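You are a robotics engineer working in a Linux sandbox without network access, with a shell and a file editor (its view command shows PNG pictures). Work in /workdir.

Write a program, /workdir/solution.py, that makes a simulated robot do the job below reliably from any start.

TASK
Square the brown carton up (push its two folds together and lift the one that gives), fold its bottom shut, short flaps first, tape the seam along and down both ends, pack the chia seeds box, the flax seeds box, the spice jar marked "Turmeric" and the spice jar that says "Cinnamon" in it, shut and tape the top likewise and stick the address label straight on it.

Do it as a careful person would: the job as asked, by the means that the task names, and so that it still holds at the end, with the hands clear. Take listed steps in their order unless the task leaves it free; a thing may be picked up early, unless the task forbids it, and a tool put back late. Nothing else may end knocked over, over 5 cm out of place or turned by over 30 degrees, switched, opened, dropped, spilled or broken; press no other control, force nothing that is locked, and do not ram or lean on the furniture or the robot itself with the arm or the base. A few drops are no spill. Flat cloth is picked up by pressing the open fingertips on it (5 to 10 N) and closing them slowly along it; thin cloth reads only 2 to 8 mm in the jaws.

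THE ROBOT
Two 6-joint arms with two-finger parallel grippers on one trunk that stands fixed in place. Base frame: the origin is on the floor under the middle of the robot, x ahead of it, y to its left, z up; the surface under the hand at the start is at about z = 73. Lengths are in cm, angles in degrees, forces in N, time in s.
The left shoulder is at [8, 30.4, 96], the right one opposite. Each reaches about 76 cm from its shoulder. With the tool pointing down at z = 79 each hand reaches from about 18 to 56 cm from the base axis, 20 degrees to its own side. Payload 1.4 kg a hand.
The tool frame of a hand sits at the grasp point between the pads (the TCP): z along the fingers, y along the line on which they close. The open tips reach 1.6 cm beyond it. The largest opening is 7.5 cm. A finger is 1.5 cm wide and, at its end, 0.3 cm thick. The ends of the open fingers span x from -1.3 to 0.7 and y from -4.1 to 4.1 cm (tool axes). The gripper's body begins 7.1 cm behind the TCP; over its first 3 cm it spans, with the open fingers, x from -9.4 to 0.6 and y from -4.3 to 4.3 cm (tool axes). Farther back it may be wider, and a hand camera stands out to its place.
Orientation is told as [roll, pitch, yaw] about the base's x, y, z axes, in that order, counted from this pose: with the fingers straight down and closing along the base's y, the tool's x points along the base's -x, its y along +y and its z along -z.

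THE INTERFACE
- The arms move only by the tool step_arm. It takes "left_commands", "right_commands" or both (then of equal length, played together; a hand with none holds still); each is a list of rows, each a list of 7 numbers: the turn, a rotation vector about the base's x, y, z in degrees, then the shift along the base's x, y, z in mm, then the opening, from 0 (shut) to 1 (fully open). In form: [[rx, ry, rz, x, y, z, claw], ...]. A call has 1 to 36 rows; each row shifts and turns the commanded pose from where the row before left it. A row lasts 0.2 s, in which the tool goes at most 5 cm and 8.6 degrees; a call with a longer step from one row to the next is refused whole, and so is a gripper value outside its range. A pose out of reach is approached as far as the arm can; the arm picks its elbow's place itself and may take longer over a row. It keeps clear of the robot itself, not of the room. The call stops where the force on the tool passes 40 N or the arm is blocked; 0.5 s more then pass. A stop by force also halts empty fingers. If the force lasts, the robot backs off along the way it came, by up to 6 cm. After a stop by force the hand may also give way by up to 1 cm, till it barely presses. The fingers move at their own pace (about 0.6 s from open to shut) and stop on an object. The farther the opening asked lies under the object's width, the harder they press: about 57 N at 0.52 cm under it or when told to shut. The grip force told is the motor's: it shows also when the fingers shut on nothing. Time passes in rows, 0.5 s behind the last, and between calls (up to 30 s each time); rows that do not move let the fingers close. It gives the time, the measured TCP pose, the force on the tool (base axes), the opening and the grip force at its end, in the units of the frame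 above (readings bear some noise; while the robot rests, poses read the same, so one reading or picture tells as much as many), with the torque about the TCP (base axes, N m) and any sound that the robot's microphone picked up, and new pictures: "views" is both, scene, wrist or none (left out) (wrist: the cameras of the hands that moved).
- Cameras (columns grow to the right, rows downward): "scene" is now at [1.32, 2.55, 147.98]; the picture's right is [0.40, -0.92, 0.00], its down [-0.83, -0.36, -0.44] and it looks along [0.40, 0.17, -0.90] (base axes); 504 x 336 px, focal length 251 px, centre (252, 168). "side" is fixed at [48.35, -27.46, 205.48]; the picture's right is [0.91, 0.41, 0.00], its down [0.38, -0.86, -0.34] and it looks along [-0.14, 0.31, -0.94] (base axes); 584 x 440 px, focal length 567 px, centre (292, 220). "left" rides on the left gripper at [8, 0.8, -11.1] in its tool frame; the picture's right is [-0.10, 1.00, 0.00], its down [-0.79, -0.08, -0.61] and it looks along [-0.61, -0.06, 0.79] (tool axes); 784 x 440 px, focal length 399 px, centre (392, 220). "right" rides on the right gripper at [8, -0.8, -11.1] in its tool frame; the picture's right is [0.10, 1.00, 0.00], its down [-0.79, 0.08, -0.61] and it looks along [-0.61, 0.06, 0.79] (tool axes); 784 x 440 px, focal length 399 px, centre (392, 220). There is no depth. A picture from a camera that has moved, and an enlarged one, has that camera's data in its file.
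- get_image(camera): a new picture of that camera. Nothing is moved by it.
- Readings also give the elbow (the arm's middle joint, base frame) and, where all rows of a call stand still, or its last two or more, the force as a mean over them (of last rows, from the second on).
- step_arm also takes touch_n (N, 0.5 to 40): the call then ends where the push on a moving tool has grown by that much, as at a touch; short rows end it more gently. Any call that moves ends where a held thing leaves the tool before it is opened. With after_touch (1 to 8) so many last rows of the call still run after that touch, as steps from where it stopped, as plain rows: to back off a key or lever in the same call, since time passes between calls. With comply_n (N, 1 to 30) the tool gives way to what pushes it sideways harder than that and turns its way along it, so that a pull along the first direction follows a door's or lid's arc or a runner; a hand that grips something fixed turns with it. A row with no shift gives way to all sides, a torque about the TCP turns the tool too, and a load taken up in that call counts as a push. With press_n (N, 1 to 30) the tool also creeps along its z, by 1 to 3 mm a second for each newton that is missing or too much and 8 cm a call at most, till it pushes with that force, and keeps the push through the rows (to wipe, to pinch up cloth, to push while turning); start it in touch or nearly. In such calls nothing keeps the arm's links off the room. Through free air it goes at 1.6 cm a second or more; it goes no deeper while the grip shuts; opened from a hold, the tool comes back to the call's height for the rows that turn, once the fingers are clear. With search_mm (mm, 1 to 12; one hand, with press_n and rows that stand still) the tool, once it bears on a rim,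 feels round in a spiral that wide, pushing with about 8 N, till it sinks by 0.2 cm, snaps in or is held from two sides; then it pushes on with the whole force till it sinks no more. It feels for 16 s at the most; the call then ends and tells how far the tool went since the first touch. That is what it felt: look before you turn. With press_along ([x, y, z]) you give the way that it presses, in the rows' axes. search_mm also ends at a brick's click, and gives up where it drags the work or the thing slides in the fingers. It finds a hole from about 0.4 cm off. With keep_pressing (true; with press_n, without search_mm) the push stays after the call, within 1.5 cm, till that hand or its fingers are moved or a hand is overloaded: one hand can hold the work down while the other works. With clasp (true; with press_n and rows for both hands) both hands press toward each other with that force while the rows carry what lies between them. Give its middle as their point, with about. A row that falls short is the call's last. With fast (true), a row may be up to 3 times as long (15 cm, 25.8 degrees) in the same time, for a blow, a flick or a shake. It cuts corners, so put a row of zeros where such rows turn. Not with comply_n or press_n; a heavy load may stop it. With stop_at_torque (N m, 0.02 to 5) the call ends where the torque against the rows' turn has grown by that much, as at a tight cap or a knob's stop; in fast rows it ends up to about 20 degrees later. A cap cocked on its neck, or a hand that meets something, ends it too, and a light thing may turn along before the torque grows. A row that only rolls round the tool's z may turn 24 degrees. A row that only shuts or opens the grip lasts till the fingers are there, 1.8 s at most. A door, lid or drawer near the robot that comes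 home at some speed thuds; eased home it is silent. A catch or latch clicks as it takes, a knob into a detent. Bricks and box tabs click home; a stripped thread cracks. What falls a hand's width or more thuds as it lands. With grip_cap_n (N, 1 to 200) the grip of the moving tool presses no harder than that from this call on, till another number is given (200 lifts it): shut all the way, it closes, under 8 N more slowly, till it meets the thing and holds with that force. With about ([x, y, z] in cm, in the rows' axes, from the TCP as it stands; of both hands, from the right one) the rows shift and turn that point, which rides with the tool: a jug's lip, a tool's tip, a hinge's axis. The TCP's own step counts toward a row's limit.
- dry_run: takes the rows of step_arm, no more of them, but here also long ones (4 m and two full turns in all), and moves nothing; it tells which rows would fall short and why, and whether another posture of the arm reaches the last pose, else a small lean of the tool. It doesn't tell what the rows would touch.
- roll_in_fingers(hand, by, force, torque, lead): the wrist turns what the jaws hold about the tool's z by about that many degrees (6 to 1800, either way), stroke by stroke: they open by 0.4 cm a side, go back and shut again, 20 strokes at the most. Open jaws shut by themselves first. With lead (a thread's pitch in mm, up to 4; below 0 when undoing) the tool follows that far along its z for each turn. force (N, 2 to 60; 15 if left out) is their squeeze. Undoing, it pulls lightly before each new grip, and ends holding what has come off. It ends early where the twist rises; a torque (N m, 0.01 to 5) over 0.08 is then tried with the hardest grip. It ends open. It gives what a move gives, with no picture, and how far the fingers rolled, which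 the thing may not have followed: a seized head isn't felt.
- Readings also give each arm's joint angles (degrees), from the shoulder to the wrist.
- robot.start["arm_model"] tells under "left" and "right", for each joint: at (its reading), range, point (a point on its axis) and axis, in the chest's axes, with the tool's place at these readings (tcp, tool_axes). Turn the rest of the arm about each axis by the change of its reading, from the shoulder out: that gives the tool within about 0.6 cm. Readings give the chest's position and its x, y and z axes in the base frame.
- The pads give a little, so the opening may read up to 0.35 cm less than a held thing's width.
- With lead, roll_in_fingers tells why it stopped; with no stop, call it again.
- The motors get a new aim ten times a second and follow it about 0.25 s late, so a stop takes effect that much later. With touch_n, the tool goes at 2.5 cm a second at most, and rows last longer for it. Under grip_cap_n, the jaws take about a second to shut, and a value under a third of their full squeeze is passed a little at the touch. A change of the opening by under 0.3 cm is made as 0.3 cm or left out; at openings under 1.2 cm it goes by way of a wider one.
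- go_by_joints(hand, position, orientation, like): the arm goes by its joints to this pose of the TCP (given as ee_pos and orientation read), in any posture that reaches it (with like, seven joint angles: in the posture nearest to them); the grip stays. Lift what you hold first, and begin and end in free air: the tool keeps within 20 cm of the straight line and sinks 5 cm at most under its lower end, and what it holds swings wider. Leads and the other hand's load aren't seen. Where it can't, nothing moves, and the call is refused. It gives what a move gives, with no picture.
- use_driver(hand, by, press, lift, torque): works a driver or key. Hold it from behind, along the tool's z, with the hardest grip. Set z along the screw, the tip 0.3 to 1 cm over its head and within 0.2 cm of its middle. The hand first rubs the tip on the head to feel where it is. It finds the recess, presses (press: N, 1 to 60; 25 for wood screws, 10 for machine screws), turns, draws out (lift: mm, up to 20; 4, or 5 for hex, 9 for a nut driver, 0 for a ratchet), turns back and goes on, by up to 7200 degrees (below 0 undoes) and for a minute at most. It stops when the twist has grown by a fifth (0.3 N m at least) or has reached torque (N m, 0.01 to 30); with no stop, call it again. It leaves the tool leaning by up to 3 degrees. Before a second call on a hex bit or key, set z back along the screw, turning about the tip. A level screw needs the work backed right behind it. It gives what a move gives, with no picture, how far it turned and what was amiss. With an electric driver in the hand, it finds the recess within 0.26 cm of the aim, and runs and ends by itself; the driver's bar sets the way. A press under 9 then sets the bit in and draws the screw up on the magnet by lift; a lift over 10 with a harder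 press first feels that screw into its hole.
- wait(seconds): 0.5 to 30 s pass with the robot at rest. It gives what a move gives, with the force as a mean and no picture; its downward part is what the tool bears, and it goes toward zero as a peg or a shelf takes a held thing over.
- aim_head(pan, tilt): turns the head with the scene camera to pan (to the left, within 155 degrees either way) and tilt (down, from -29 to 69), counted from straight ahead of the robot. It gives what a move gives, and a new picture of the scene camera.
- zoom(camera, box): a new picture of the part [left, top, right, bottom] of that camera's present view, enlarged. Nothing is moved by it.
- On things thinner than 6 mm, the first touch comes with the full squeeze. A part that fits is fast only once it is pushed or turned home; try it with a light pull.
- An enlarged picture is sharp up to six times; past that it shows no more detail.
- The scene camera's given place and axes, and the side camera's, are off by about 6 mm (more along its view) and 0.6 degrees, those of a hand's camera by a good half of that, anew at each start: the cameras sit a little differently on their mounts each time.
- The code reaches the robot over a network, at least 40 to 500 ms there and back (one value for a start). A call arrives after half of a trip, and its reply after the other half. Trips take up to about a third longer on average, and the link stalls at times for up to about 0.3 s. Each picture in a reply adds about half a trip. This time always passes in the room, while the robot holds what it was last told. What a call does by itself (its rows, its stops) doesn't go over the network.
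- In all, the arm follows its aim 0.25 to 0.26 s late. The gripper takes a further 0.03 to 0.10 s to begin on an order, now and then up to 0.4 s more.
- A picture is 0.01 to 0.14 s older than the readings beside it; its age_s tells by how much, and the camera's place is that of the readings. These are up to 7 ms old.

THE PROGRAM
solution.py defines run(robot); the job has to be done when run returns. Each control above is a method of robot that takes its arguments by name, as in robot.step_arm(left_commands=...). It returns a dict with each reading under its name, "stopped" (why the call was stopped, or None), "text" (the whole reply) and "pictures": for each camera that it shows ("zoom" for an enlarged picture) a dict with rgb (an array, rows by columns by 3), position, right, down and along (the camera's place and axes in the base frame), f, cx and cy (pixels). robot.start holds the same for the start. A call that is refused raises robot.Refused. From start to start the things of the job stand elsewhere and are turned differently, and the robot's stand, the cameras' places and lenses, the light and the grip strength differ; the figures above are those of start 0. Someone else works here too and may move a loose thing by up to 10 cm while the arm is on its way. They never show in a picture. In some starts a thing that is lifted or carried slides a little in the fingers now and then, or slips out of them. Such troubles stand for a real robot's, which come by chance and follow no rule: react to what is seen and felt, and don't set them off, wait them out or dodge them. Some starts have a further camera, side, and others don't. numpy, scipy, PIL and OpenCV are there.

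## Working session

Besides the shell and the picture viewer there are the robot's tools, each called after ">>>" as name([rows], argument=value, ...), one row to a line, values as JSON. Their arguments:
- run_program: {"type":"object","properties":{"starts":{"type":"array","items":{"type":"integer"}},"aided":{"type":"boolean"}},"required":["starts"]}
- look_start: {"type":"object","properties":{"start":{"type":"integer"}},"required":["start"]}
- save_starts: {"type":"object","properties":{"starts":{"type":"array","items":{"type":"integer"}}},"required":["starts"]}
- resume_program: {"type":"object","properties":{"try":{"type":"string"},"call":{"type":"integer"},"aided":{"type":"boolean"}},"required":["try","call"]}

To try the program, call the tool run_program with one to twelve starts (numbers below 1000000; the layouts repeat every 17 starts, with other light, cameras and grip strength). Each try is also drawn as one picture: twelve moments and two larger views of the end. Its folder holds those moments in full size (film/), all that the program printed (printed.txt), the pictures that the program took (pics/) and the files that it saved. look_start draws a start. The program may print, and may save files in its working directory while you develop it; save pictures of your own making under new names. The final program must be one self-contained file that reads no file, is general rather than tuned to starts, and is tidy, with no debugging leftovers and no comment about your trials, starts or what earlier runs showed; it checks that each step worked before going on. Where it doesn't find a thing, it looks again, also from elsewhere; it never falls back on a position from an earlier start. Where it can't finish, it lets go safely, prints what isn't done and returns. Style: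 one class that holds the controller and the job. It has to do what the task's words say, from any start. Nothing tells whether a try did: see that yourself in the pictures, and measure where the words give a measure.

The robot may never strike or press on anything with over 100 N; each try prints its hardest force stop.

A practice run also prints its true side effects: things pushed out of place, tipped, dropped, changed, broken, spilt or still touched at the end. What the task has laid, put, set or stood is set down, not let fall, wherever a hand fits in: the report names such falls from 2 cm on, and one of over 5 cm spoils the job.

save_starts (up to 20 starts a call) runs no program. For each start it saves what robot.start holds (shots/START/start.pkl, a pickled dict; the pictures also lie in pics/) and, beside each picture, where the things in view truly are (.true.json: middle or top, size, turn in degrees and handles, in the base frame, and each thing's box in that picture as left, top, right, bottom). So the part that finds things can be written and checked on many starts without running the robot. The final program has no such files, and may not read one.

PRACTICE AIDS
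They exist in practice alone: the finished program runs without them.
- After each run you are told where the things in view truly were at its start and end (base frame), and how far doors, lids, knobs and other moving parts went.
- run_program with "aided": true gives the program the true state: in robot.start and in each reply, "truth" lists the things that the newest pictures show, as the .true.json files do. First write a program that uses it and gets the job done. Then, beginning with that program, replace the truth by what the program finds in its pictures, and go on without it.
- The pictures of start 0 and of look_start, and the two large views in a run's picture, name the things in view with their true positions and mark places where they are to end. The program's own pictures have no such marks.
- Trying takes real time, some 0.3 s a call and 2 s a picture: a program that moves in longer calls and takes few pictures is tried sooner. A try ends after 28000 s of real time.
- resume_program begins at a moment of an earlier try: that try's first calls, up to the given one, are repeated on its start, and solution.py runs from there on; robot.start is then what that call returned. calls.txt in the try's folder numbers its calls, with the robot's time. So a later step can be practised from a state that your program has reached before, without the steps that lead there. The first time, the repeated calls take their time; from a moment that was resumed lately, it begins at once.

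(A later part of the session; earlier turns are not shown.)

View /workdir/view/a.png

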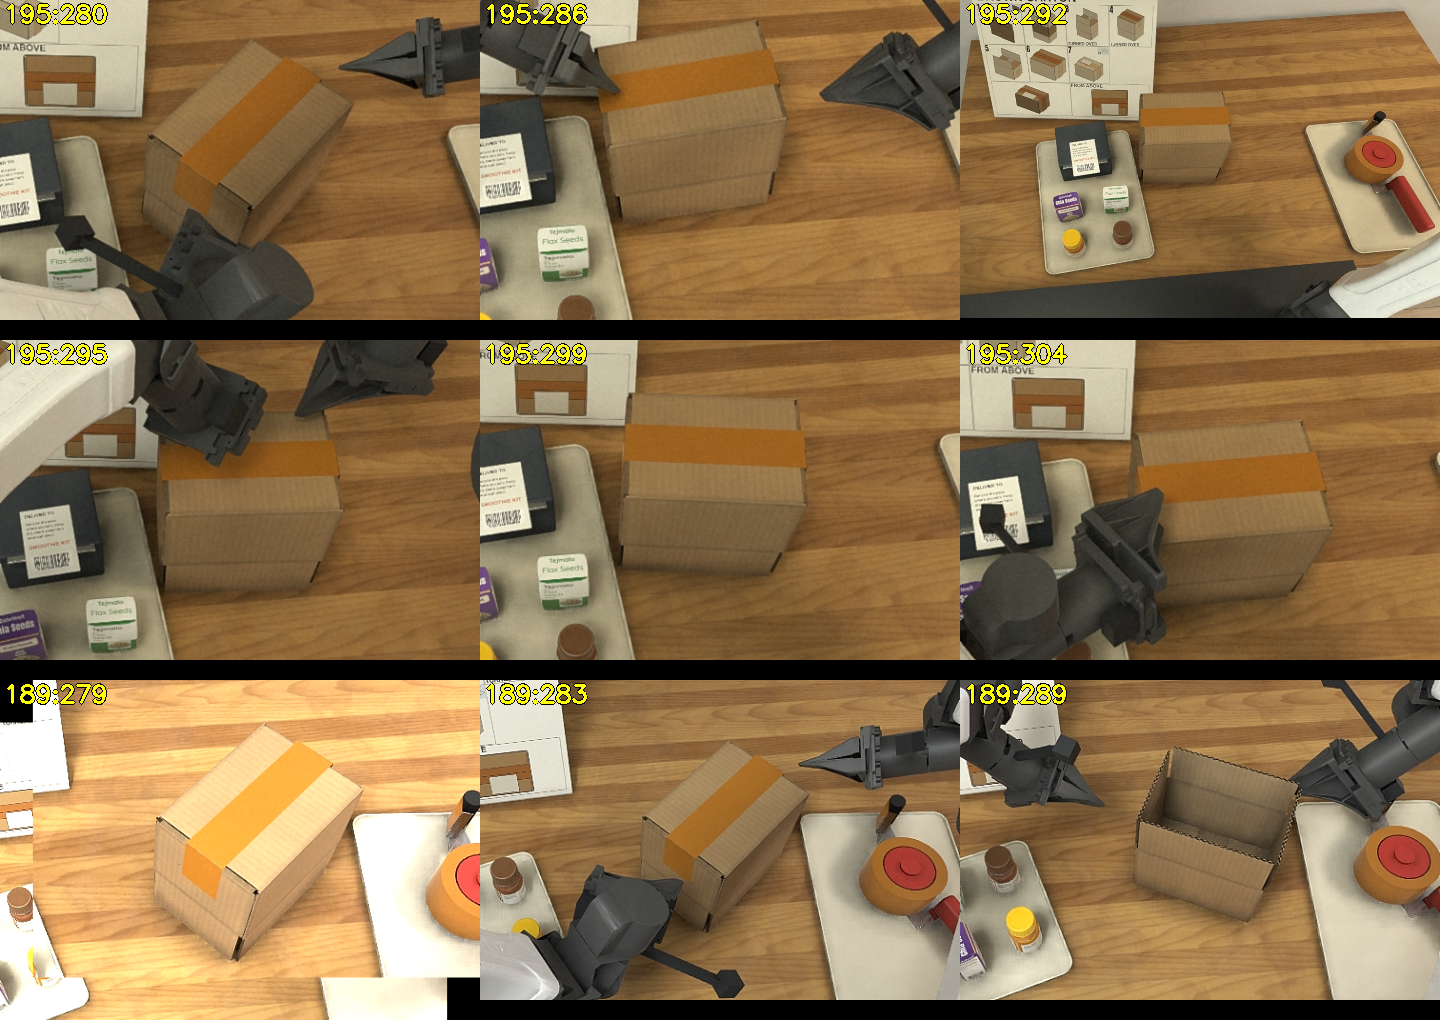

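```bash
cd /workdir && sed -n 1,122p src/b_models.py; grep -n "def silhouette" -A14 src/b_vision.py; grep -n "def uncovered" -A10 src/b_vision.py; grep -n "def shrunk" -A8 src/b_vision.py
```

```text
# ---------------------------------------------------------------- the carton

# Inner measures of the carton; its frame has x along the long walls and z along the tube.
LENGTH, WIDTH, HEIGHT, BOARD, FLAP, FLUTE = 18., 13., 9.6, .35, 6.5, .772
NEAR, RIGHT, FAR, LEFT = range(4)


def wall_frames(carton):
    """A frame in the middle of each wall's inner face, with x along the wall and y pointing inwards."""
    lean = WIDTH * np.array([cos(carton['skew']), sin(carton['skew']), 0])
    first, second = np.array([(-LENGTH / 2, -WIDTH / 2, 0), (LENGTH / 2, -WIDTH / 2, 0)])
    middles = (first + second) / 2, second + lean / 2, (first + second) / 2 + lean, first + lean / 2
    headings = 0, carton['skew'], 180, carton['skew'] + 180
    return [carton['frame'] @ shift(middle) @ turn(Z, heading) for middle, heading in zip(middles, headings)]


def flap_frame(carton, wall, angle, end=1):
    """A frame in the middle of a flap's crease, with z along the flap and y off its inner face."""
    crease = HEIGHT / 2 - BOARD * (wall % 2)
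    return wall_frames(carton)[wall] @ turn(Y, 90 - 90 * end) @ shift(crease * Z) @ turn(X, -np.asarray(angle))


def carton_panels(carton):
    panels = {}
    for wall, frame in enumerate(wall_frames(carton)):
        half, crease = (WIDTH if wall % 2 else LENGTH) / 2, HEIGHT / 2 - BOARD * (wall % 2)
        panels['wall', wall] = box(frame, (-half, -BOARD, -crease), (half, 0, crease))
        for name, end in (('upper', 1), ('lower', -1)):
            panels[name, wall] = box(flap_frame(carton, wall, carton[name][wall], end),
                                     (.2 - half, -BOARD, 0), (half - .2, 0, FLAP))
    return panels


def carton_middle(carton):
    """The middle of the tube in the carton's frame."""
    return WIDTH / 2 * np.array([cos(carton['skew']), sin(carton['skew']) - 1, 0])


def carton_top(carton):
    """A frame in the middle of the shut upper flaps' outer face, with x along their seam."""
    return carton['frame'] @ shift(carton_middle(carton) + (HEIGHT / 2 + BOARD) * Z)


def carton_solids(carton):
    return list(carton_panels(carton).values())


def moved(carton, offset=(0, 0, 0), yaw=0):
    """The carton's state after a shift and a turn about its middle."""
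    return dict(carton, frame=shift(offset) @ turn(Z, yaw, apply(carton['frame'], carton_middle(carton))) @ carton['frame'])


def lying(carton):
    return abs(carton['frame'][2, 2]) < .5


def uppermost(carton):
    """The long wall of a lying carton that faces up."""
    return FAR if carton['frame'][2, 1] > 0 else NEAR


def resting(carton, frame, x, y):
    """A pose of the carton, moved so that it rests on the table with its middle over x, y."""
    points = np.concatenate([corners(solid) for solid in carton_solids(dict(carton, frame=frame))])
    return shift((x - frame[0, 3], y - frame[1, 3], TABLE - points[:, 2].min())) @ frame


def tipped(carton, x, y):
    """The state after a quarter turn away from the robot. A lying carton's upper flaps are those that point at the robot."""
    frame = resting(carton, turn(carton['frame'][:3, 0], -90) @ carton['frame'], x, y)
    if lying(carton):
        return dict(carton, frame=frame)
    opposite = [FAR, RIGHT, NEAR, LEFT]
    return {'frame': frame @ turn(X, 180), 'skew': 90, 'upper': carton['lower'][opposite], 'lower': carton['upper'][opposite]}


def variants(carton):
    """The states that a carton may be in if its creases have not kept or taken their bends."""
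    rigid = carton['lower'].min() > 80
    if lying(carton):
        return [dict(carton, skew=skew) for skew in ([90] if rigid else [2, 20, 38, 55, 72, 88, 110])]
    if carton.get('taped'):
        return [carton]
    uppers = carton['upper'], (0, 0, 0, 0), (0, 60, 0, 60), (0, 88, 42, 88), (42, 88, 42, 88), (90, 90, 90, 90)
    return [dict(carton, skew=skew, upper=np.array(upper, float))
            for skew in ([90] if rigid else [45, 65, 88, 112]) for upper in uppers if abs(skew - 90) < 10 or max(upper) < 70]


def moving_panels(cartons):
    """The panels of a carton that passes through several states, each with one pose for each state."""
    states = [carton_panels(carton) for carton in cartons]
    return {name: (np.array([state[name][0] for state in states]), half) for name, (_, half) in states[0].items()}


def lying_carton(x, y, yaw, skew):
    """The carton on its front wall, whose middle is at x, y."""
    frame = standing(x, y, yaw, TABLE + BOARD + WIDTH / 2) @ turn(X, 90)
    return {'frame': frame, 'skew': skew, 'upper': np.zeros(4), 'lower': np.zeros(4)}


def outline(solids):
    """Boxes as a model to fit: their edges and themselves."""
    solids = list(solids)
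    return np.concatenate([box_edges(solid) for solid in solids]), solids


def drum(frame, radius, low, high):
    """A cylinder round a frame's z as a model to fit."""
    edges = np.concatenate([ring_edges(frame, z * Z, radius) for z in (low, high)])
    half = .97 * radius * np.array([cos(22.5), sin(22.5)])
    return edges, [box(frame @ turn(Z, angle), (*-half, low), (*half, high)) for angle in (0, 45, 90, 135)]


def joined(*models):
    return np.concatenate([edges for edges, _ in models]), [solid for _, solids in models for solid in solids]


# ---------------------------------------------------------------- the other things

TRAY_SIZE, TRAY_FLOOR = (24., 35.), TABLE + .5
# The sizes of the goods as they stand, and then as they may lie after a fall.
PACKET_SIZES, JAR_SIZES = [(5.6, 3.6, 7.4), (7.4, 3.6, 5.6), (7.4, 5.6, 3.6)], [(4.1, 4.1, 7.4), (7.4, 4.1, 4.1)]
136:def silhouette(picture, solids):
137-    mask = np.zeros(picture['rgb'].shape[:2], np.uint8)
138-    for solid in solids:
139-        cv2.fillConvexPoly(mask, cv2.convexHull((8 * project(picture, corners(solid))).astype(np.int32)), 1, shift=3)
140-    return mask > 0
141-
142-
143-def uncovered(picture):
144-    """1 for the pixels that no arm hides, else 0."""
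145-    free = np.ones(picture['rgb'].shape[:2], np.float32)
146-    for centre, radius in zip(*picture.get('balls', ((), ()))):
147-        distance = (centre - picture['position']) @ picture['along']
148-        if distance > radius + 1:
149-            cv2.circle(free, project(picture, centre).astype(int).tolist(), int(radius * picture['f'] / distance), 0, -1)
150-    return free
143:def uncovered(picture):
144-    """1 for the pixels that no arm hides, else 0."""
145-    free = np.ones(picture['rgb'].shape[:2], np.float32)
146-    for centre, radius in zip(*picture.get('balls', ((), ()))):
147-        distance = (centre - picture['position']) @ picture['along']
148-        if distance > radius + 1:
149-            cv2.circle(free, project(picture, centre).astype(int).tolist(), int(radius * picture['f'] / distance), 0, -1)
150-    return free
151-
152-
153-def overlap(picture, solids):
180:def shrunk(picture, factor):
181-    size = np.array(picture['rgb'].shape[1::-1]) // factor
182-    images = {key: cv2.resize(picture[key][:size[1] * factor, :size[0] * factor], tuple(size), interpolation=cv2.INTER_AREA)
183-              for key in ('rgb', 'likeness')}
184-    return dict(picture, **images, **{key: picture[key] / factor for key in ('f', 'cx', 'cy')})
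185-
186-
187-def table_grid(low, high, pitch, height):
188-    return np.stack(np.meshgrid(np.arange(low[0], high[0], pitch), np.arange(low[1], high[1], pitch), height,
```

```bash
cd /workdir && wc -l src/*.py && cat src/f_survey.py
```

```text
   272 src/a_geometry.py
   249 src/b_models.py
   251 src/b_vision.py
   314 src/c_control.py
    82 src/d_capture.py
    95 src/e_calibrate.py
   259 src/f_survey.py
   213 src/g_open.py
   171 src/h_carry.py
   131 src/i_fold.py
    95 src/j_gun.py
   158 src/j_tape.py
   174 src/k_pack.py
   127 src/l_label.py
   119 src/m_job.py
     4 src/z_run.py
  2714 total

    # ------------------------------------------------------------ finding things

    def take_tone_of_wood(self, picture):
        image = top_view(picture, table_grid((24, -70), (72, 45), .5, TABLE))
        self.wood = np.nanmedian(image[abs(image[..., 1] - np.nanpercentile(image[..., 1], 30)) < .06], 0)

    def find_furniture(self, picture):
        """The trays, the table's near edge and the card that stands behind the goods."""
        points = table_grid((16, -80), (80, 60), .5, TABLE + .3)
        image = top_view(picture, points)
        paleness = self.paleness(image)
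        wooden = cv2.morphologyEx((abs(paleness) < .35).astype(np.uint8), cv2.MORPH_OPEN, np.ones((3, 3)))
        self.table_edge = np.median(points[wooden.argmax(0), 0, 0][abs(points[0, :, 1] + 18) < 20])
        on_table = np.isfinite(paleness) & (points[..., 0] > self.table_edge)
        places = best_places(np.where(on_table, (abs(paleness - .1) > .45) - .5, -.3), points, TRAY_SIZE, 6, 1.5)
        fits = [fit_model([picture], tray_model, place, (1.5, 1.5, 4)) for place in places if 25 < place[0] < 64]
        self.solids['trays'] = []
        for side in (1, -1):
            values, quality = max((fit for fit in fits if side * (fit[0][1] + 18) > 0), key=lambda f: f[1], default=(0, 0))
            if quality < .25:
                raise Trouble('did not find the trays')
            self.solids['trays'] += tray_model(values)[1]
        off_trays = np.min([box_distance(points, tray) for tray in self.solids['trays']], 0) > 1
        bright = (paleness > .7) & (image[..., 0] > self.wood[0] - .1) & off_trays & (abs(points[..., 1] - 12) < 18)
        bright = cv2.morphologyEx((bright & (points[..., 0] > 50)).astype(np.uint8), cv2.MORPH_OPEN, np.ones((3, 3)))
        foot = points[bright.argmax(0), np.arange(bright.shape[1])][bright.any(0)]
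        self.solids['card'] = []
        if len(foot) > 20:
            half = len(foot) // 2
            steps = foot[half:2 * half] - foot[:half]
            slope = np.median(steps[:, 0] / steps[:, 1])
            frame = standing(np.median(foot[:, 0] - slope * foot[:, 1]), 0, -math.degrees(math.atan(slope)))
            self.solids['card'] = [box(frame, (-.5, foot[0, 1] - 3, 0), (25, 50, 30))]

    def find_flat_carton(self, picture):
        self.take_tone_of_wood(picture)
        points = table_grid((18, -60), (76, 20), .4, TABLE + .8)
        paleness = self.paleness(top_view(picture, points))
        evidence = np.where(paleness > .65, -.1, paleness.clip(-.2, .4))
        guesses = [(x - WIDTH / 2 * cos(yaw - half_turn), y - WIDTH / 2 * sin(yaw - half_turn), yaw - half_turn)
                   for x, y, yaw in best_places(evidence, points, (LENGTH + WIDTH, HEIGHT + 2 * FLAP), 2)
                   for half_turn in (0, 180)]
        values, quality = fit_best([picture], lambda v: outline(carton_solids(lying_carton(*v, 2))), guesses,
                                   (1, 1, 4), keep=2)
        if quality < .2:
            raise Trouble('did not find the carton')
        self.carton = lying_carton(*values, 2)

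    def find_gun(self, picture):
        points = table_grid((18, -80), (76, -20), .4, GUN_LEVEL)
        orange = (self.paleness(top_view(picture, points)) < -.6).astype(np.float32)
        (x, y, _), = best_places(orange, points, (11, 11), 1, yaws=[0])
        guesses = [(*(x, y) - apply(turn(Z, yaw), ROLL)[:2], yaw) for yaw in range(-60, 61, 12)]
        values, quality = fit_best([picture], lying_gun_model, guesses, (1.5, 1.5, 5))
        if quality < .35:
            raise Trouble('did not find the tape gun')
        self.things['tape gun'] = values
        self.solids['tape gun'] = gun_solids(standing(*values, GUN_LEVEL))

    def floor_at(self, x, y):
        """The level on which things stand at these places."""
        points = np.stack(np.broadcast_arrays(x, y, TRAY_FLOOR), -1)
        return np.where(box_distance(points.reshape(-1, 3), self.solids['trays'][0]) < 0, TRAY_FLOOR, TABLE).reshape(np.shape(x))

    def place_of(self, name):
        """A frame in the middle of a thing's foot."""
        x, y, yaw = self.things[name]
        return standing(x, y, yaw, self.floor_at(x, y))

    def model_of(self, name, near, size=None):
        floor = self.floor_at(*near[:2])
        return lambda values: THINGS[name][1](values, floor, size or self.sizes[name])

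    def note_thing(self, name, values):
        self.things[name] = values
        self.solids[name] = (self.model_of(name, values)(values)[1] if name == 'label'
                             else [slab(self.place_of(name), self.sizes[name])])

    def match_thing(self, name, size, picture):
        """The best few fits of a thing around the goods' tray and around where it was last, each as quality and values."""
        tray, level = self.solids['trays'][0], TRAY_FLOOR + size[2]
        middle = tray[0][:2, 3]
        last = self.things.get(name, middle)[:2]
        points = table_grid(np.minimum(middle - 28, last - 11), np.maximum(middle + 28, last + 11), .5, level)
        off_tray = box_distance(points * (1, 1, 0) + TABLE * Z, tray)
        image = cv2.GaussianBlur(top_view(picture, points), (0, 0), 1.4)
        bare_tray = (off_tray < .1) & (abs(self.paleness(image) - 1) < .3)
        if not bare_tray.any():
            return []
        washed_out = np.outer([1, .8, .6], THINGS[name][0])[:, None, None] + np.median(image[bare_tray], 0)
        likeness = -.5 * np.nan_to_num(np.linalg.norm((image - washed_out) * (.4, 1, 2), axis=-1).min(0), nan=1)
        near = np.linalg.norm(points[..., :2] - last, axis=-1) < 11
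        likeness[~near & ((off_tray > 6) | fallen(size))] = -1
        if name in self.dropped:
            likeness[near] = np.maximum(likeness[near], -.12)
        for solid in picture['solids'] + [box(self.carton['frame'], (-10, -7, -12), (10, 7, 12))] * bool(self.carton['skew'] > 50):
            likeness[box_distance(points - Z, solid) < 1] = -1
        points, likeness = points[likeness > -.3], likeness[likeness > -.3]
        if not len(points):
            return []
        period = 180 if size in PACKET_SIZES else 15 if size == JAR_SIZES[0] else 360
        yaws, model, found = np.arange(0, period, 15), self.model_of(name, middle, size), []
        scores = likeness + [scan(dict(picture, solids=[]), model, np.r_[middle, yaw], points - (*middle, level)) for yaw in yaws]
        for _ in range(7):
            k, i = np.unravel_index(scores.argmax(), scores.shape)
            scores[abs(wrap(yaws - yaws[k], period))[:, None] + 20 * np.linalg.norm(points - points[i], axis=1) < 45] = -9
            values, quality = fit_model([picture], self.model_of(name, points[i], size), (*points[i, :2], yaws[k]),
                                        (.6, .6, 8), (.3, .15, .08))
            found.append((quality + likeness[i] - .04 * fallen(size), values))
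        return found

    def find_thing(self, name, picture):
        """Looks for the label or for one of the goods, which may show any of its faces if it has been dropped."""
        others = [solid for other in (*THINGS, 'card') if other != name for solid in self.solids.get(other, [])]
        picture = dict(picture, solids=others)
        if self.sizes[name] in PACKET_SIZES:
            frame, half = self.solids['trays'][0]
            outer, inner = (silhouette(picture, [(frame, half + (margin, margin, 0))]) for margin in (.5, -1))
            explained = (silhouette(picture, others) | outer & ~inner).astype(np.float32)
            picture.update(explained=cv2.dilate(explained, np.ones((5, 5))), fields={})
        sizes = self.dropped.get(name, [self.sizes[name]])
        quality, values, size = max(((*fit, size) for size in sizes for fit in self.match_thing(name, size, picture)),
                                    key=lambda fit: fit[0], default=(0, None, None))
        self.note('found', name, quality, values, size)
        if quality < (.17 if name in self.dropped else .1):
            raise Trouble('did not find the ' + name)
        self.sizes[name] = size
        self.note_thing(name, values)

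    def survey(self):
        """Looks the table over, calibrates cameras and arms, and finds everything."""
        self.head = self.call('aim_head', pan=-5, tilt=63)['pictures']['scene']
        self.park()
        reference = self.overview()
        self.search(self.find_flat_carton, reference, WORK_SPOT)
        views = self.hand_views('left', WORK_SPOT) + self.hand_views('right', WORK_SPOT)
        self.calibrate(reference, views)
        self.find_all(seen_from(reference, camera_pose(reference) @ self.head_error))
        self.solids['unknown'] = []
        self.calibrate(reference, views, self.touch_table('left') + self.touch_table('right'))
        self.find_all(self.overview())

    def find_all(self, picture):
        self.search(self.find_flat_carton, picture, WORK_SPOT)
        self.find_furniture(picture)
        self.search(self.find_gun, picture, self.solids['trays'][1][0][:3, 3])
        self.find_things(THINGS, picture)

    def find_things(self, names, picture):
        for name in sorted(names, key=lambda name: name in self.dropped):
            self.search(lambda view: self.find_thing(name, view), picture, self.solids['trays'][0][0][:3, 3])

    def look(self, points, scale=3):
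        """A picture of the points from the head that knows what hides them."""
        balls = [self.balls(hand, self.hand_angles(hand), self.width(hand)) for hand in SIDE]
        return dict(self.photo(points, scale), balls=tuple(np.concatenate(part) for part in zip(*balls)))

    def clear_view(self, points):
        """Takes the arms out of the head's sight of the points."""
        for hand in SIDE:
            centres, radii = self.balls(hand)
            if hidden(self.head['position'], points, [], (centres, radii + 1.5)).any():
                self.park(hand)

    def for_carton(self, picture):
        """The picture with what else stands in it, and a likeness for each pixel: 1 for card or tape, -1 for the table."""
        others = [solid for name in (*THINGS, 'tape gun') for solid in self.solids[name]]
        image = cv2.GaussianBlur(tones(picture['rgb']), (0, 0), 1)
        likeness = np.interp(self.paleness(image), (-.8, -.55, -.4, .08, .2, .62, .8), (1, 0, -1, -1, 1, 1, -.1))
        likeness *= np.interp(image[..., 0] - np.median(image[..., 0]), (-1, -.5), (0, 1))
        likeness = cv2.morphologyEx(likeness.astype(np.float32), cv2.MORPH_OPEN, np.ones((4, 4)))
        off_table = box(np.eye(4), (10, -90, TABLE - .1), (self.table_edge + .5, 60, TABLE))
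        return dict(picture, solids=others, likeness=likeness * uncovered(picture) * ~silhouette(picture, [off_table, *others]))

    @staticmethod
    def fit_carton(picture, carton, reach=2., turned=4., skew=3., flaps=0.):
        """Corrects a state's pose, skew and upper flaps, which may be off by so much. Returns how well it fits, and it."""
        def changed(values):
            return dict(moved(carton, (*values[:2], 0), values[2]), skew=carton['skew'] + values[3],
                        upper=carton['upper'] + values[4:])

        def model(values):
            return outline(carton_solids(changed(values)))

        steps = np.arange(-2 * reach, 2 * reach + .1, .6)
        offsets = np.column_stack(grid(steps, steps, [0]))
        guesses = []
        for yaw in np.linspace(-2, 2, 2 * int(turned / 2) + 1) * turned:
            scores = scan(picture, model, np.r_[0, 0, yaw, np.zeros(5)], offsets)
            guess = np.r_[offsets[scores.argmax(), :2], yaw, np.zeros(5)]
            guesses.append((scores.max() + overlap(picture, model(guess)[1]) / 2, guess))
        guesses = [guess for _, guess in sorted(guesses, key=lambda guess: -guess[0])[:3]] + [np.zeros(8)]
        spread = np.r_[.8, .8, 3, skew, np.broadcast_to(0 if carton.get('taped') else flaps, 4)] + .01
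        values, _ = fit_best([picture], model, guesses, spread, keep=2)
        doubt = 0
        for wall in () if carton.get('taped') else (uppermost(carton),) if lying(carton) else (NEAR, FAR):
            angle = flute_angle(picture, changed(values), wall)
            if angle is not None and (angle < -12 or not lying(carton)):
                values[4 + wall], spread[4 + wall] = angle - carton['upper'][wall], .01
            elif not lying(carton) and changed(values)['upper'][wall] < 65:
                doubt += .08
        values, quality = fit_model([picture], model, values, spread / 8, (.08,))
        return quality + overlap(picture, model(values)[1]) - doubt, changed(values)

    def find_carton(self, *states):
        """Searches the table for the carton, which is in one of some states or in a variant of them."""
        self.park()
        picture = self.for_carton(self.look(corners(box(np.eye(4), (18, -46, TABLE), (72, 16, TABLE + 20)))))
        coarse, guesses = shrunk(picture, 3), []
        for state in itertools.chain(*map(variants, states)):
            state = moved(state, (WORK_SPOT - state['frame'][:3, 3]) * (1, 1, 0))
            state = moved(state, slide_over(coarse, carton_solids(state)))
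            turns = [moved(state, yaw=yaw) for yaw in range(-90, 90, 10)]
            turns = [moved(turned, slide_over(coarse, carton_solids(turned))) for turned in turns]
            guesses += sorted(((overlap(coarse, carton_solids(turned)), turned) for turned in turns), key=lambda g: -g[0])[:2]
        fits = [self.fit_carton(picture, guess, .6, 2.5, 7 * (guess['lower'].min() < 80),
                                12 * (guess['upper'] < 85) * (not lying(guess)))
                for _, guess in sorted(guesses, key=lambda guess: -guess[0])[:8]]
        quality, carton = max(fits, key=lambda fit: fit[0])
        self.note('SEARCH', quality, carton)
        if quality < .9:
            raise Trouble('lost sight of the carton')
        self.carton = carton

    def check_carton(self, *others, **spreads):
        """Measures the carton. If it is not as expected it is searched for, also in other states."""
        points = np.concatenate([corners(solid) for solid in carton_solids(self.carton)])
        self.clear_view(points)
        picture = self.for_carton(self.look(points + (points - points.mean(0)) * .25))
        quality, carton = self.fit_carton(picture, self.carton, **spreads)
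        self.note('m', quality, carton)
        if quality > (1.25 if lying(carton) else 1.04):
            self.carton = carton
        else:
            self.find_carton(self.carton, *others)

    def confirm(self, name, solids, model):
        """Makes sure, with the hands already near, that a thing has not been moved. Returns the picture and the fit."""
        picture = self.look(np.concatenate([corners(solid) for solid in solids]))
        picture['balls'] = picture['balls'][0], picture['balls'][1] + .3
        picture['solids'] = [solid for other in (*THINGS, 'tape gun') if other != name for solid in self.solids[other]]
        _, quality = fit_model([picture], lambda v: model(shift((*v, 0))), (0, 0), (.3, .3), (.18, .08))
        seen = edge_points(picture, model, np.eye(4), .08)[2]
        self.note('confirm', name, quality * (seen + 10) / (seen + 1e-9), int(seen))
        if seen > 60 and quality < .12 * seen / (seen + 10):
            raise Trouble(f'the {name} is no longer where it was')
        return picture, quality

    def confirm_carton(self):
        def model(change):
            return outline(carton_solids(dict(self.carton, frame=change @ self.carton['frame'])))

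        solids = carton_solids(self.carton)
        picture, quality = self.confirm('carton', solids, model)
        share = overlap(self.for_carton(picture), solids)
        self.note('overlap', share)
        if max(share, quality) < .35 - self.whim / 2:
            raise Trouble('the carton is no longer where it was')
```

```bash
cd /workdir && cat src/m_job.py src/h_carry.py
```

```text
    # ------------------------------------------------------------ the job

    def set_upright(self, place):
        """Stands the lying carton up at a place."""
        for _ in range(3):
            if not lying(self.carton):
                return
            if abs(self.carton['skew'] - 90) > 12:
                self.square_up()
            self.align_carton()
            before = self.carton
            self.stand_up(*self.free_place(*place))
            self.check_carton(before, flaps=5)
        raise Trouble('the carton does not stand')

    def lay_over(self):
        """Tips the carton, whose upper end is taped shut, on to its side."""
        for _ in range(3):
            if lying(self.carton):
                return
            self.face_carton(-70)
            self.place_carton(*self.free_place(*TAPING_PLACE[:2], np.clip(yaw_of(self.carton['frame']), -95, -47)))
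            before = self.carton
            self.tumble_carton(49.5, self.free_place(46, -16, -90)[1])
            self.check_carton(before, skew=0)
        raise Trouble('the carton does not tip over')

    def back_off(self, hand):
        """Lets go of a flap and draws the hand a little away from all that it is near."""
        frame = self.aim[hand][0]
        if not self.load[hand] and self.opening[hand] == 0 and self.width(hand) > .1:
            self.grip(hand, min(self.width(hand) + 1.5, FULL_OPENING))
        directions = unit([Z, Z - frame[:3, 2], .2 * Z - frame[:3, 2], Z - X, Z + Y, Z - Y])
        ways = shift(directions[:, None] * np.array([1, 2.5, 4, 6])[:, None]) @ frame
        angles, margin = self.solve(hand, ways)
        room = np.minimum(self.clearance(hand, angles, self.obstacles()), 2).mean(1)
        if room.max() < 2 and margin.min(1).max() > 0:
            self.move(hand, *ways[np.argmax(room - 9 * (margin.min(1) < 0))], step=1.2)

    def put_down(self, hand):
        """Sets what a hand holds back where it was taken; the label stays in the fingers."""
        name = self.load[hand]['name']
        if name == 'tape gun':
            self.lay_gun(self.gun_rest)
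        elif name != 'label':
            down = self.load[hand]['taken']
            self.travel(hand, shift(6 * Z) @ down)
            self.move(hand, down, step=.8, hold=2)
            self.load[hand] = None
            self.grip(hand, jaws_for(self.sizes[name]))
            self.note_thing(name, self.things[name])
            self.move(hand, shift(7 * Z) @ down)

    def free_hands(self):
        """Stops all pushing, sets down what the hands hold and parks them."""
        self.follow({hand: [self.hand_pose(hand)] for hand in SIDE}, step=3)
        for hand in SIDE:
            name = self.load[hand] and self.load[hand]['name']
            if name and name != 'label' and self.width(hand) < 1:
                self.load[hand] = None
                if name in PLACES:
                    self.dropped[name] = THINGS[name][2]
                    self.things[name][:2] = self.fingertip(hand)[:2]
        for hand in sorted(SIDE, key=lambda hand: bool(self.load[hand])):
            self.back_off(hand)
        for hand in sorted(SIDE, key=lambda hand: bool(self.load[hand])):
            if self.load[hand]:
                self.put_down(hand)
            self.park(hand)

    def recover(self):
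        """Frees the hands and looks where everything is now."""
        self.free_hands()
        if self.solids['unknown']:
            return
        picture = self.overview()
        self.take_tone_of_wood(picture)
        gone = [*self.packed] + ['label'] * bool(self.label_plan)
        self.find_things([name for name in THINGS if name not in gone], picture)
        self.search(self.find_gun, picture, self.solids['trays'][1][0][:3, 3])
        may_tip = self.carton['skew'] > 75 if lying(self.carton) else self.carton['upper'].min() > 80 and not self.packed
        self.find_carton(self.carton, *[tipped(self.carton, *WORK_SPOT[:2])] * bool(may_tip))

    def steps(self):
        def closing(end):
            return [(f'fold the short {end} flaps', self.shut_short_flaps), (f'fold the long {end} flaps', self.shut_long_flaps),
                    (f'tape the {end}', self.tape_shut)]

        return [('look the table over', self.survey), ('square the carton up', self.square_up),
                ('stand the carton bottom up', lambda: self.set_upright(FOLDING_PLACE)), *closing('bottom'),
                ('tip the carton over', self.lay_over), ('stand the carton upright', lambda: self.set_upright(PACKING_PLACE)),
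                *((f'pack the {name}', lambda name=name: self.pack(name)) for name in PLACES), *closing('top'),
                ('stick the label on', self.stick_label), ('put the tape gun back', self.return_gun),
                ('take the hands away', self.park)]

    def insist(self, step):
        """Tries a step a few times. Returns None once it has worked, else what went wrong."""
        for attempt in range(5):
            self.whim = .12 * attempt
            try:
                if attempt:
                    self.recover()
                step()
                return None
            except (Trouble, self.robot.Refused, ArithmeticError, LookupError, ValueError, cv2.error) as error:
                trouble = str(error)
                self.note('TROUBLE', trouble)
        return trouble

    def do_job(self):
        steps = self.steps()
        for index, (_, step) in enumerate(steps):
            trouble = self.insist(step)
            if trouble:
                self.insist(self.free_hands)
                print(f'Gave up: {trouble}. Not done:', ', '.join(name for name, _ in steps[index:]))
                return
        print('The carton is packed, taped and labelled.')

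    # ------------------------------------------------------------ moving the carton between two fingertips

    def carry_carton(self, frames, axle):
        """Tilts the carton through poses with a fingertip on each end wall; axle is their middle in the carton's frame.

        The hands turn along for most of the way; for the rest the carton swings about the fingertips.
        """
        frames = np.concatenate([frames[:1], frames[:1], frames, frames[-1:], frames[-1:]])
        gaps = np.r_[3.5, 2.2, np.full(len(frames) - 4, .25), 2.2, 3.5]
        lifts = np.r_[4, np.zeros(len(frames) - 2), 4]
        panels = moving_panels([dict(self.carton, frame=frame) for frame in frames])
        obstacles = self.obstacles(['carton']) + list(panels.values())
        yaws = np.unwrap(yaw_of(frames), period=360)
        tilts = np.degrees(np.arccos(frames[:, 2, 2].clip(0, 1)))
        lean, swing, roll, lag, turned = grid([30, 42, 54, 66], [15, 35, 55, 75], np.arange(0, 360, 30), [0, .4], [90, 75, 60, 45])
        ways, other = {}, ()
        for hand, side in SIDE.items():
            points = axle - np.outer(side * (LENGTH / 2 + BOARD + gaps), X)
            tips = (frames[:, :3, :3] @ points[..., None])[..., 0] + frames[:, :3, 3] + np.outer(lifts, Z)
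            grips = tool(np.outer(side * sin(lean), X) - np.outer(cos(lean), Z), -Y, np.zeros(3)) @ turn(Z, roll)
            headings = turn(Z, yaws - np.outer(lag, yaws - yaws[-1])) @ turn(X, swing[:, None] - np.minimum(tilts, turned[:, None]))
            cost = abs(lean - 45) / 50 + abs(swing - 45) / 150 + lag / 2 + np.interp(turned, (45, 60, 90), (.8, .2, 0))
            ways[hand] = self.choose('take hold of the carton', hand, shift(tips) @ headings @ grips[:, None],
                                     obstacles, cost, opening=0, tips=6, other=other)
            other = self.along(hand, ways[hand], 0)
        for hand, way in ways.items():
            self.travel(hand, way[0], 0, hold=0)
        self.confirm_carton()
        pushes = {hand: [pushing(place, 6 * SIDE[hand] * frame[:3, 0]) for place, frame in zip(way[2:-2], frames[2:-2])]
                  for hand, way in ways.items()}
        self.follow({hand: way[1:3] for hand, way in ways.items()}, step=.8)
        self.follow({hand: way[:1] for hand, way in pushes.items()}, hold=2)
        self.follow(pushes, step=1, hold=2)
        self.follow({hand: way[-3:] for hand, way in ways.items()}, step=1)

    def tumble_carton(self, x, y):
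        """Tips the standing carton a quarter turn away from the robot and sets it down at a place."""
        start = self.carton['frame']
        level = turn(Z, wrap(-90 - yaw_of(start))) @ start
        tilts, lifts = [0, 12, 24, 36, 48, 60, 70, 80, 90], [.8, 1, 1, 1, 1, .6, 0, -.3, -.3]
        middles = np.interp(tilts, (0, 60, 90), (min(start[0, 3], x), x - 2.5, x))
        frames = [shift(lift * Z) @ resting(self.carton, turn(Y, tilt) @ level, middle, y)
                  for tilt, lift, middle in zip(tilts, lifts, middles)]
        self.carry_carton(np.array([start, shift(.8 * Z) @ start, *frames]), -2.5 * Y)
        self.carton = tipped(dict(self.carton, frame=level), x, y)

    # ------------------------------------------------------------ holding the carton by a flap

    def flap_grips(self, hand, wall, states, gap, aside=0., brush=0.):
        """Rows of poses that take an upper flap between the fingers, go with it through states and leave it.

        The hand comes in so far aside of the flap's first place, and may brush other flaps by so much.
        Returns the rows, their rating and where they grip.
        """
        half = (WIDTH if wall % 2 else LENGTH) / 2
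        places = np.r_[1 - half, np.linspace(2 - half, half - 2, 9), half - 1]
        place, depth, lean, side = grid(places, [3.7, 4.5, 5.2], np.arange(-75, 76, 7.5), [1, -1])
        along = np.outer(sin(lean), X) - np.outer(cos(lean), Z)
        middle = np.column_stack([place, np.full(len(place), -BOARD / 2), depth])
        grips = tool(along, np.cross(np.outer(side, Y), along), middle + TIP * along)
        flap = box(np.eye(4), (-half, -BOARD, -HEIGHT), (half, 0, FLAP))
        free = (box_distance(apply(grips, HAND_BALLS[:, :3]), flap) - HAND_BALLS[:, 3]).min(1) > .4
        free &= abs(place + TIP * sin(lean)) < half - 2.2 + 2 * (abs(place) < half - 1.5)
        backs = np.arange(3, 14, .5)
        drawn = apply(grips[:, None] @ shift(-backs[:, None] * Z), FINGER_BALLS[:, :2] @ np.array([X, Z]))
        too_near = (box_distance(drawn, flap) - FINGER_BALLS[:, 2]).min(-1) < (2 if lying(self.carton) else 1)
        back = backs[too_near.sum(1).clip(0, len(backs) - 1)]
        states = [states[0], states[0], *states, states[-1], states[-1]]
        flaps = np.array([flap_frame(state, wall, state['upper'][wall]) for state in states])
        flaps[:2] = flaps[:2] @ shift(aside * Y)
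        ways = flaps @ grips[free, None]
        ways[:, [0, -1]] = ways[:, [0, -1]] @ shift(-back[free, None, None] * Z)
        panels = [panel for name, panel in moving_panels(states).items() if name != ('upper', wall)]
        openings = np.r_[gap, gap, np.full(len(states) - 4, BOARD), 2, 2]
        rating = self.rate(hand, ways, self.obstacles(['carton']), opening=openings, tips=4)
        hopeful = rating > -.2
        rating[hopeful] = np.minimum(rating[hopeful], self.rate(hand, ways[hopeful], panels, opening=openings, tips=4, other=()) + brush)
        return ways, rating, place[free], depth[free], lean[free]

    def take_flap(self, hand, way, gap):
        self.travel(hand, way[0], gap, hold=0)
        self.confirm_carton()
        self.move(hand, way[1], step=1.2)
        self.move(hand, way[2], opening=0, step=.3, hold=5, grip_cap_n=25)
        if not .08 < self.width(hand) < .7:
            self.leave_flap(hand, way[1::-1], gap)
            raise Trouble('did not get hold of the flap')

    def leave_flap(self, hand, way, gap=2.):
        self.move(hand, way[-2], step=1, hold=0)
        self.grip(hand, gap, hold=2)
        self.move(hand, way[-1], step=1.5, hold=0)

    def carton_grips(self, hand, wall, states):
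        """Ways to hold the carton by a long flap through states, their rating and cost, and the opening to come in with.

        The flap of a lying carton is bent up a little, as the wrist cannot come in level.
        """
        gap = 4.4 if lying(self.carton) else 2.6
        for bend in (10, 15, 20) if lying(self.carton) else (0,):
            bent = [dict(state, upper=state['upper'] - bend * (abs(state['frame'][2, 2]) < .1) * np.eye(4)[wall])
                    for state in states]
            ways, rating, along, depth, _ = self.flap_grips(hand, wall, bent, gap, 4.5 * sin(bend))
            if rating.max() > .3:
                break
        return ways, rating, abs(along) / 20 + depth / 5, gap

    def stand_up(self, x, y, yaw):
        """Lifts the lying carton by its uppermost near flap and stands it on its far end."""
        start = self.carton['frame']
        twist = wrap(yaw - yaw_of(start))
        share = np.linspace(0, 1, 10)[1:]
        middles = start[:2, 3] + np.outer(share**2, (x, y) - start[:2, 3])
        frames = [shift(1.5 * Z) @ resting(self.carton, turn(Z, twist * t**2) @ turn(start[:3, 0], -90 * t) @ start, *middle)
                  for t, middle in zip(share, middles)]
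        states = [dict(self.carton, frame=frame) for frame in (start, *frames, shift(-1.7 * Z) @ frames[-1])]
        ways, rating, cost, gap = self.carton_grips('left', uppermost(self.carton), states)
        way = ways[self.best('stand the carton up', rating, cost, lambda k: {'left': ways[k]})]
        self.take_flap('left', way, gap)
        self.move('left', *way[3:-2], step=1.5, hold=2)
        self.carton = dict(self.carton, frame=shift(.2 * Z) @ states[-1]['frame'])
        self.leave_flap('left', way)

    def lead_carton(self, offset, twist):
        """Leads the standing carton by one of its long flaps through as much of a shift and a turn as a hand can."""
        holds = []
        for share in 1, .6, .35:
            states = [moved(self.carton, t * np.r_[offset, 0], t * twist) for t in np.linspace(0, share, 6)]
            for hand, wall in itertools.product(SIDE, (NEAR, FAR)):
                grips = self.carton_grips(hand, wall, states)
                holds.append((min(grips[1].max(), .6) + share / 3, hand, states[-1], grips))
            if max(hold[0] for hold in holds) > .6:
                break
        _, hand, last, (ways, rating, cost, gap) = max(holds, key=lambda hold: hold[0])
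        way = ways[self.best('move the carton', rating, cost, lambda k: {hand: ways[k]})]
        self.take_flap(hand, way, gap)
        self.move(hand, *shift(.3 * Z) @ way[3:-2], step=1, hold=2)
        self.carton = last
        self.leave_flap(hand, way)

    def free_place(self, x, y, yaw):
        """The place nearest to a wished one at which the carton stands clear of the trays and the table's edge."""
        u, v = grid(np.linspace(-1, 1, 7), np.linspace(-1, 1, 7))
        rim = np.column_stack([u * (LENGTH / 2 + BOARD), v * (WIDTH / 2 + BOARD), 0 * u])
        places = np.column_stack(grid(x + np.arange(-4, 12, .5), y + np.arange(-14, 10, .5), [yaw]))
        room = np.minimum(self.floor_room(places, rim), apply(standing(*places.T), rim)[..., 0].min(1) - self.table_edge)
        return places[np.argmin(np.linalg.norm(places[:, :2] - (x, y), axis=1) + 20 * np.maximum(2.2 - room, 0))]

    def place_carton(self, x, y, yaw):
        """Brings the standing carton to a place; once it is shut, it need not be as close."""
        shut = self.carton['upper'].min() > 78
        for attempt in range(5):
            start = self.carton['frame']
            offset, twist = (x, y) - start[:2, 3], wrap(yaw - yaw_of(start), 180)
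            slack = 1.5 + .3 * attempt + .8 * shut
            if np.linalg.norm(offset) < 1.2 * slack and abs(twist) < 3.5 * slack:
                self.face_carton(yaw)
                return
            if shut:
                self.drag_carton(np.r_[start[:2, 3], yaw_of(start)] + np.linspace(0, np.r_[offset, twist], 9))
            else:
                self.lead_carton(offset, twist)
            self.check_carton(flaps=8 * (self.carton['upper'] > 10) * (not shut))
        raise Trouble('could not bring the carton to its place')

    def face_carton(self, yaw):
        """Names the standing carton's walls so that its yaw is near the given one."""
        carton = self.carton
        if abs(wrap(yaw_of(carton['frame']) - yaw)) > 90:
            self.carton = dict(moved(carton, yaw=180), upper=np.roll(carton['upper'], 2), lower=np.roll(carton['lower'], 2))
```

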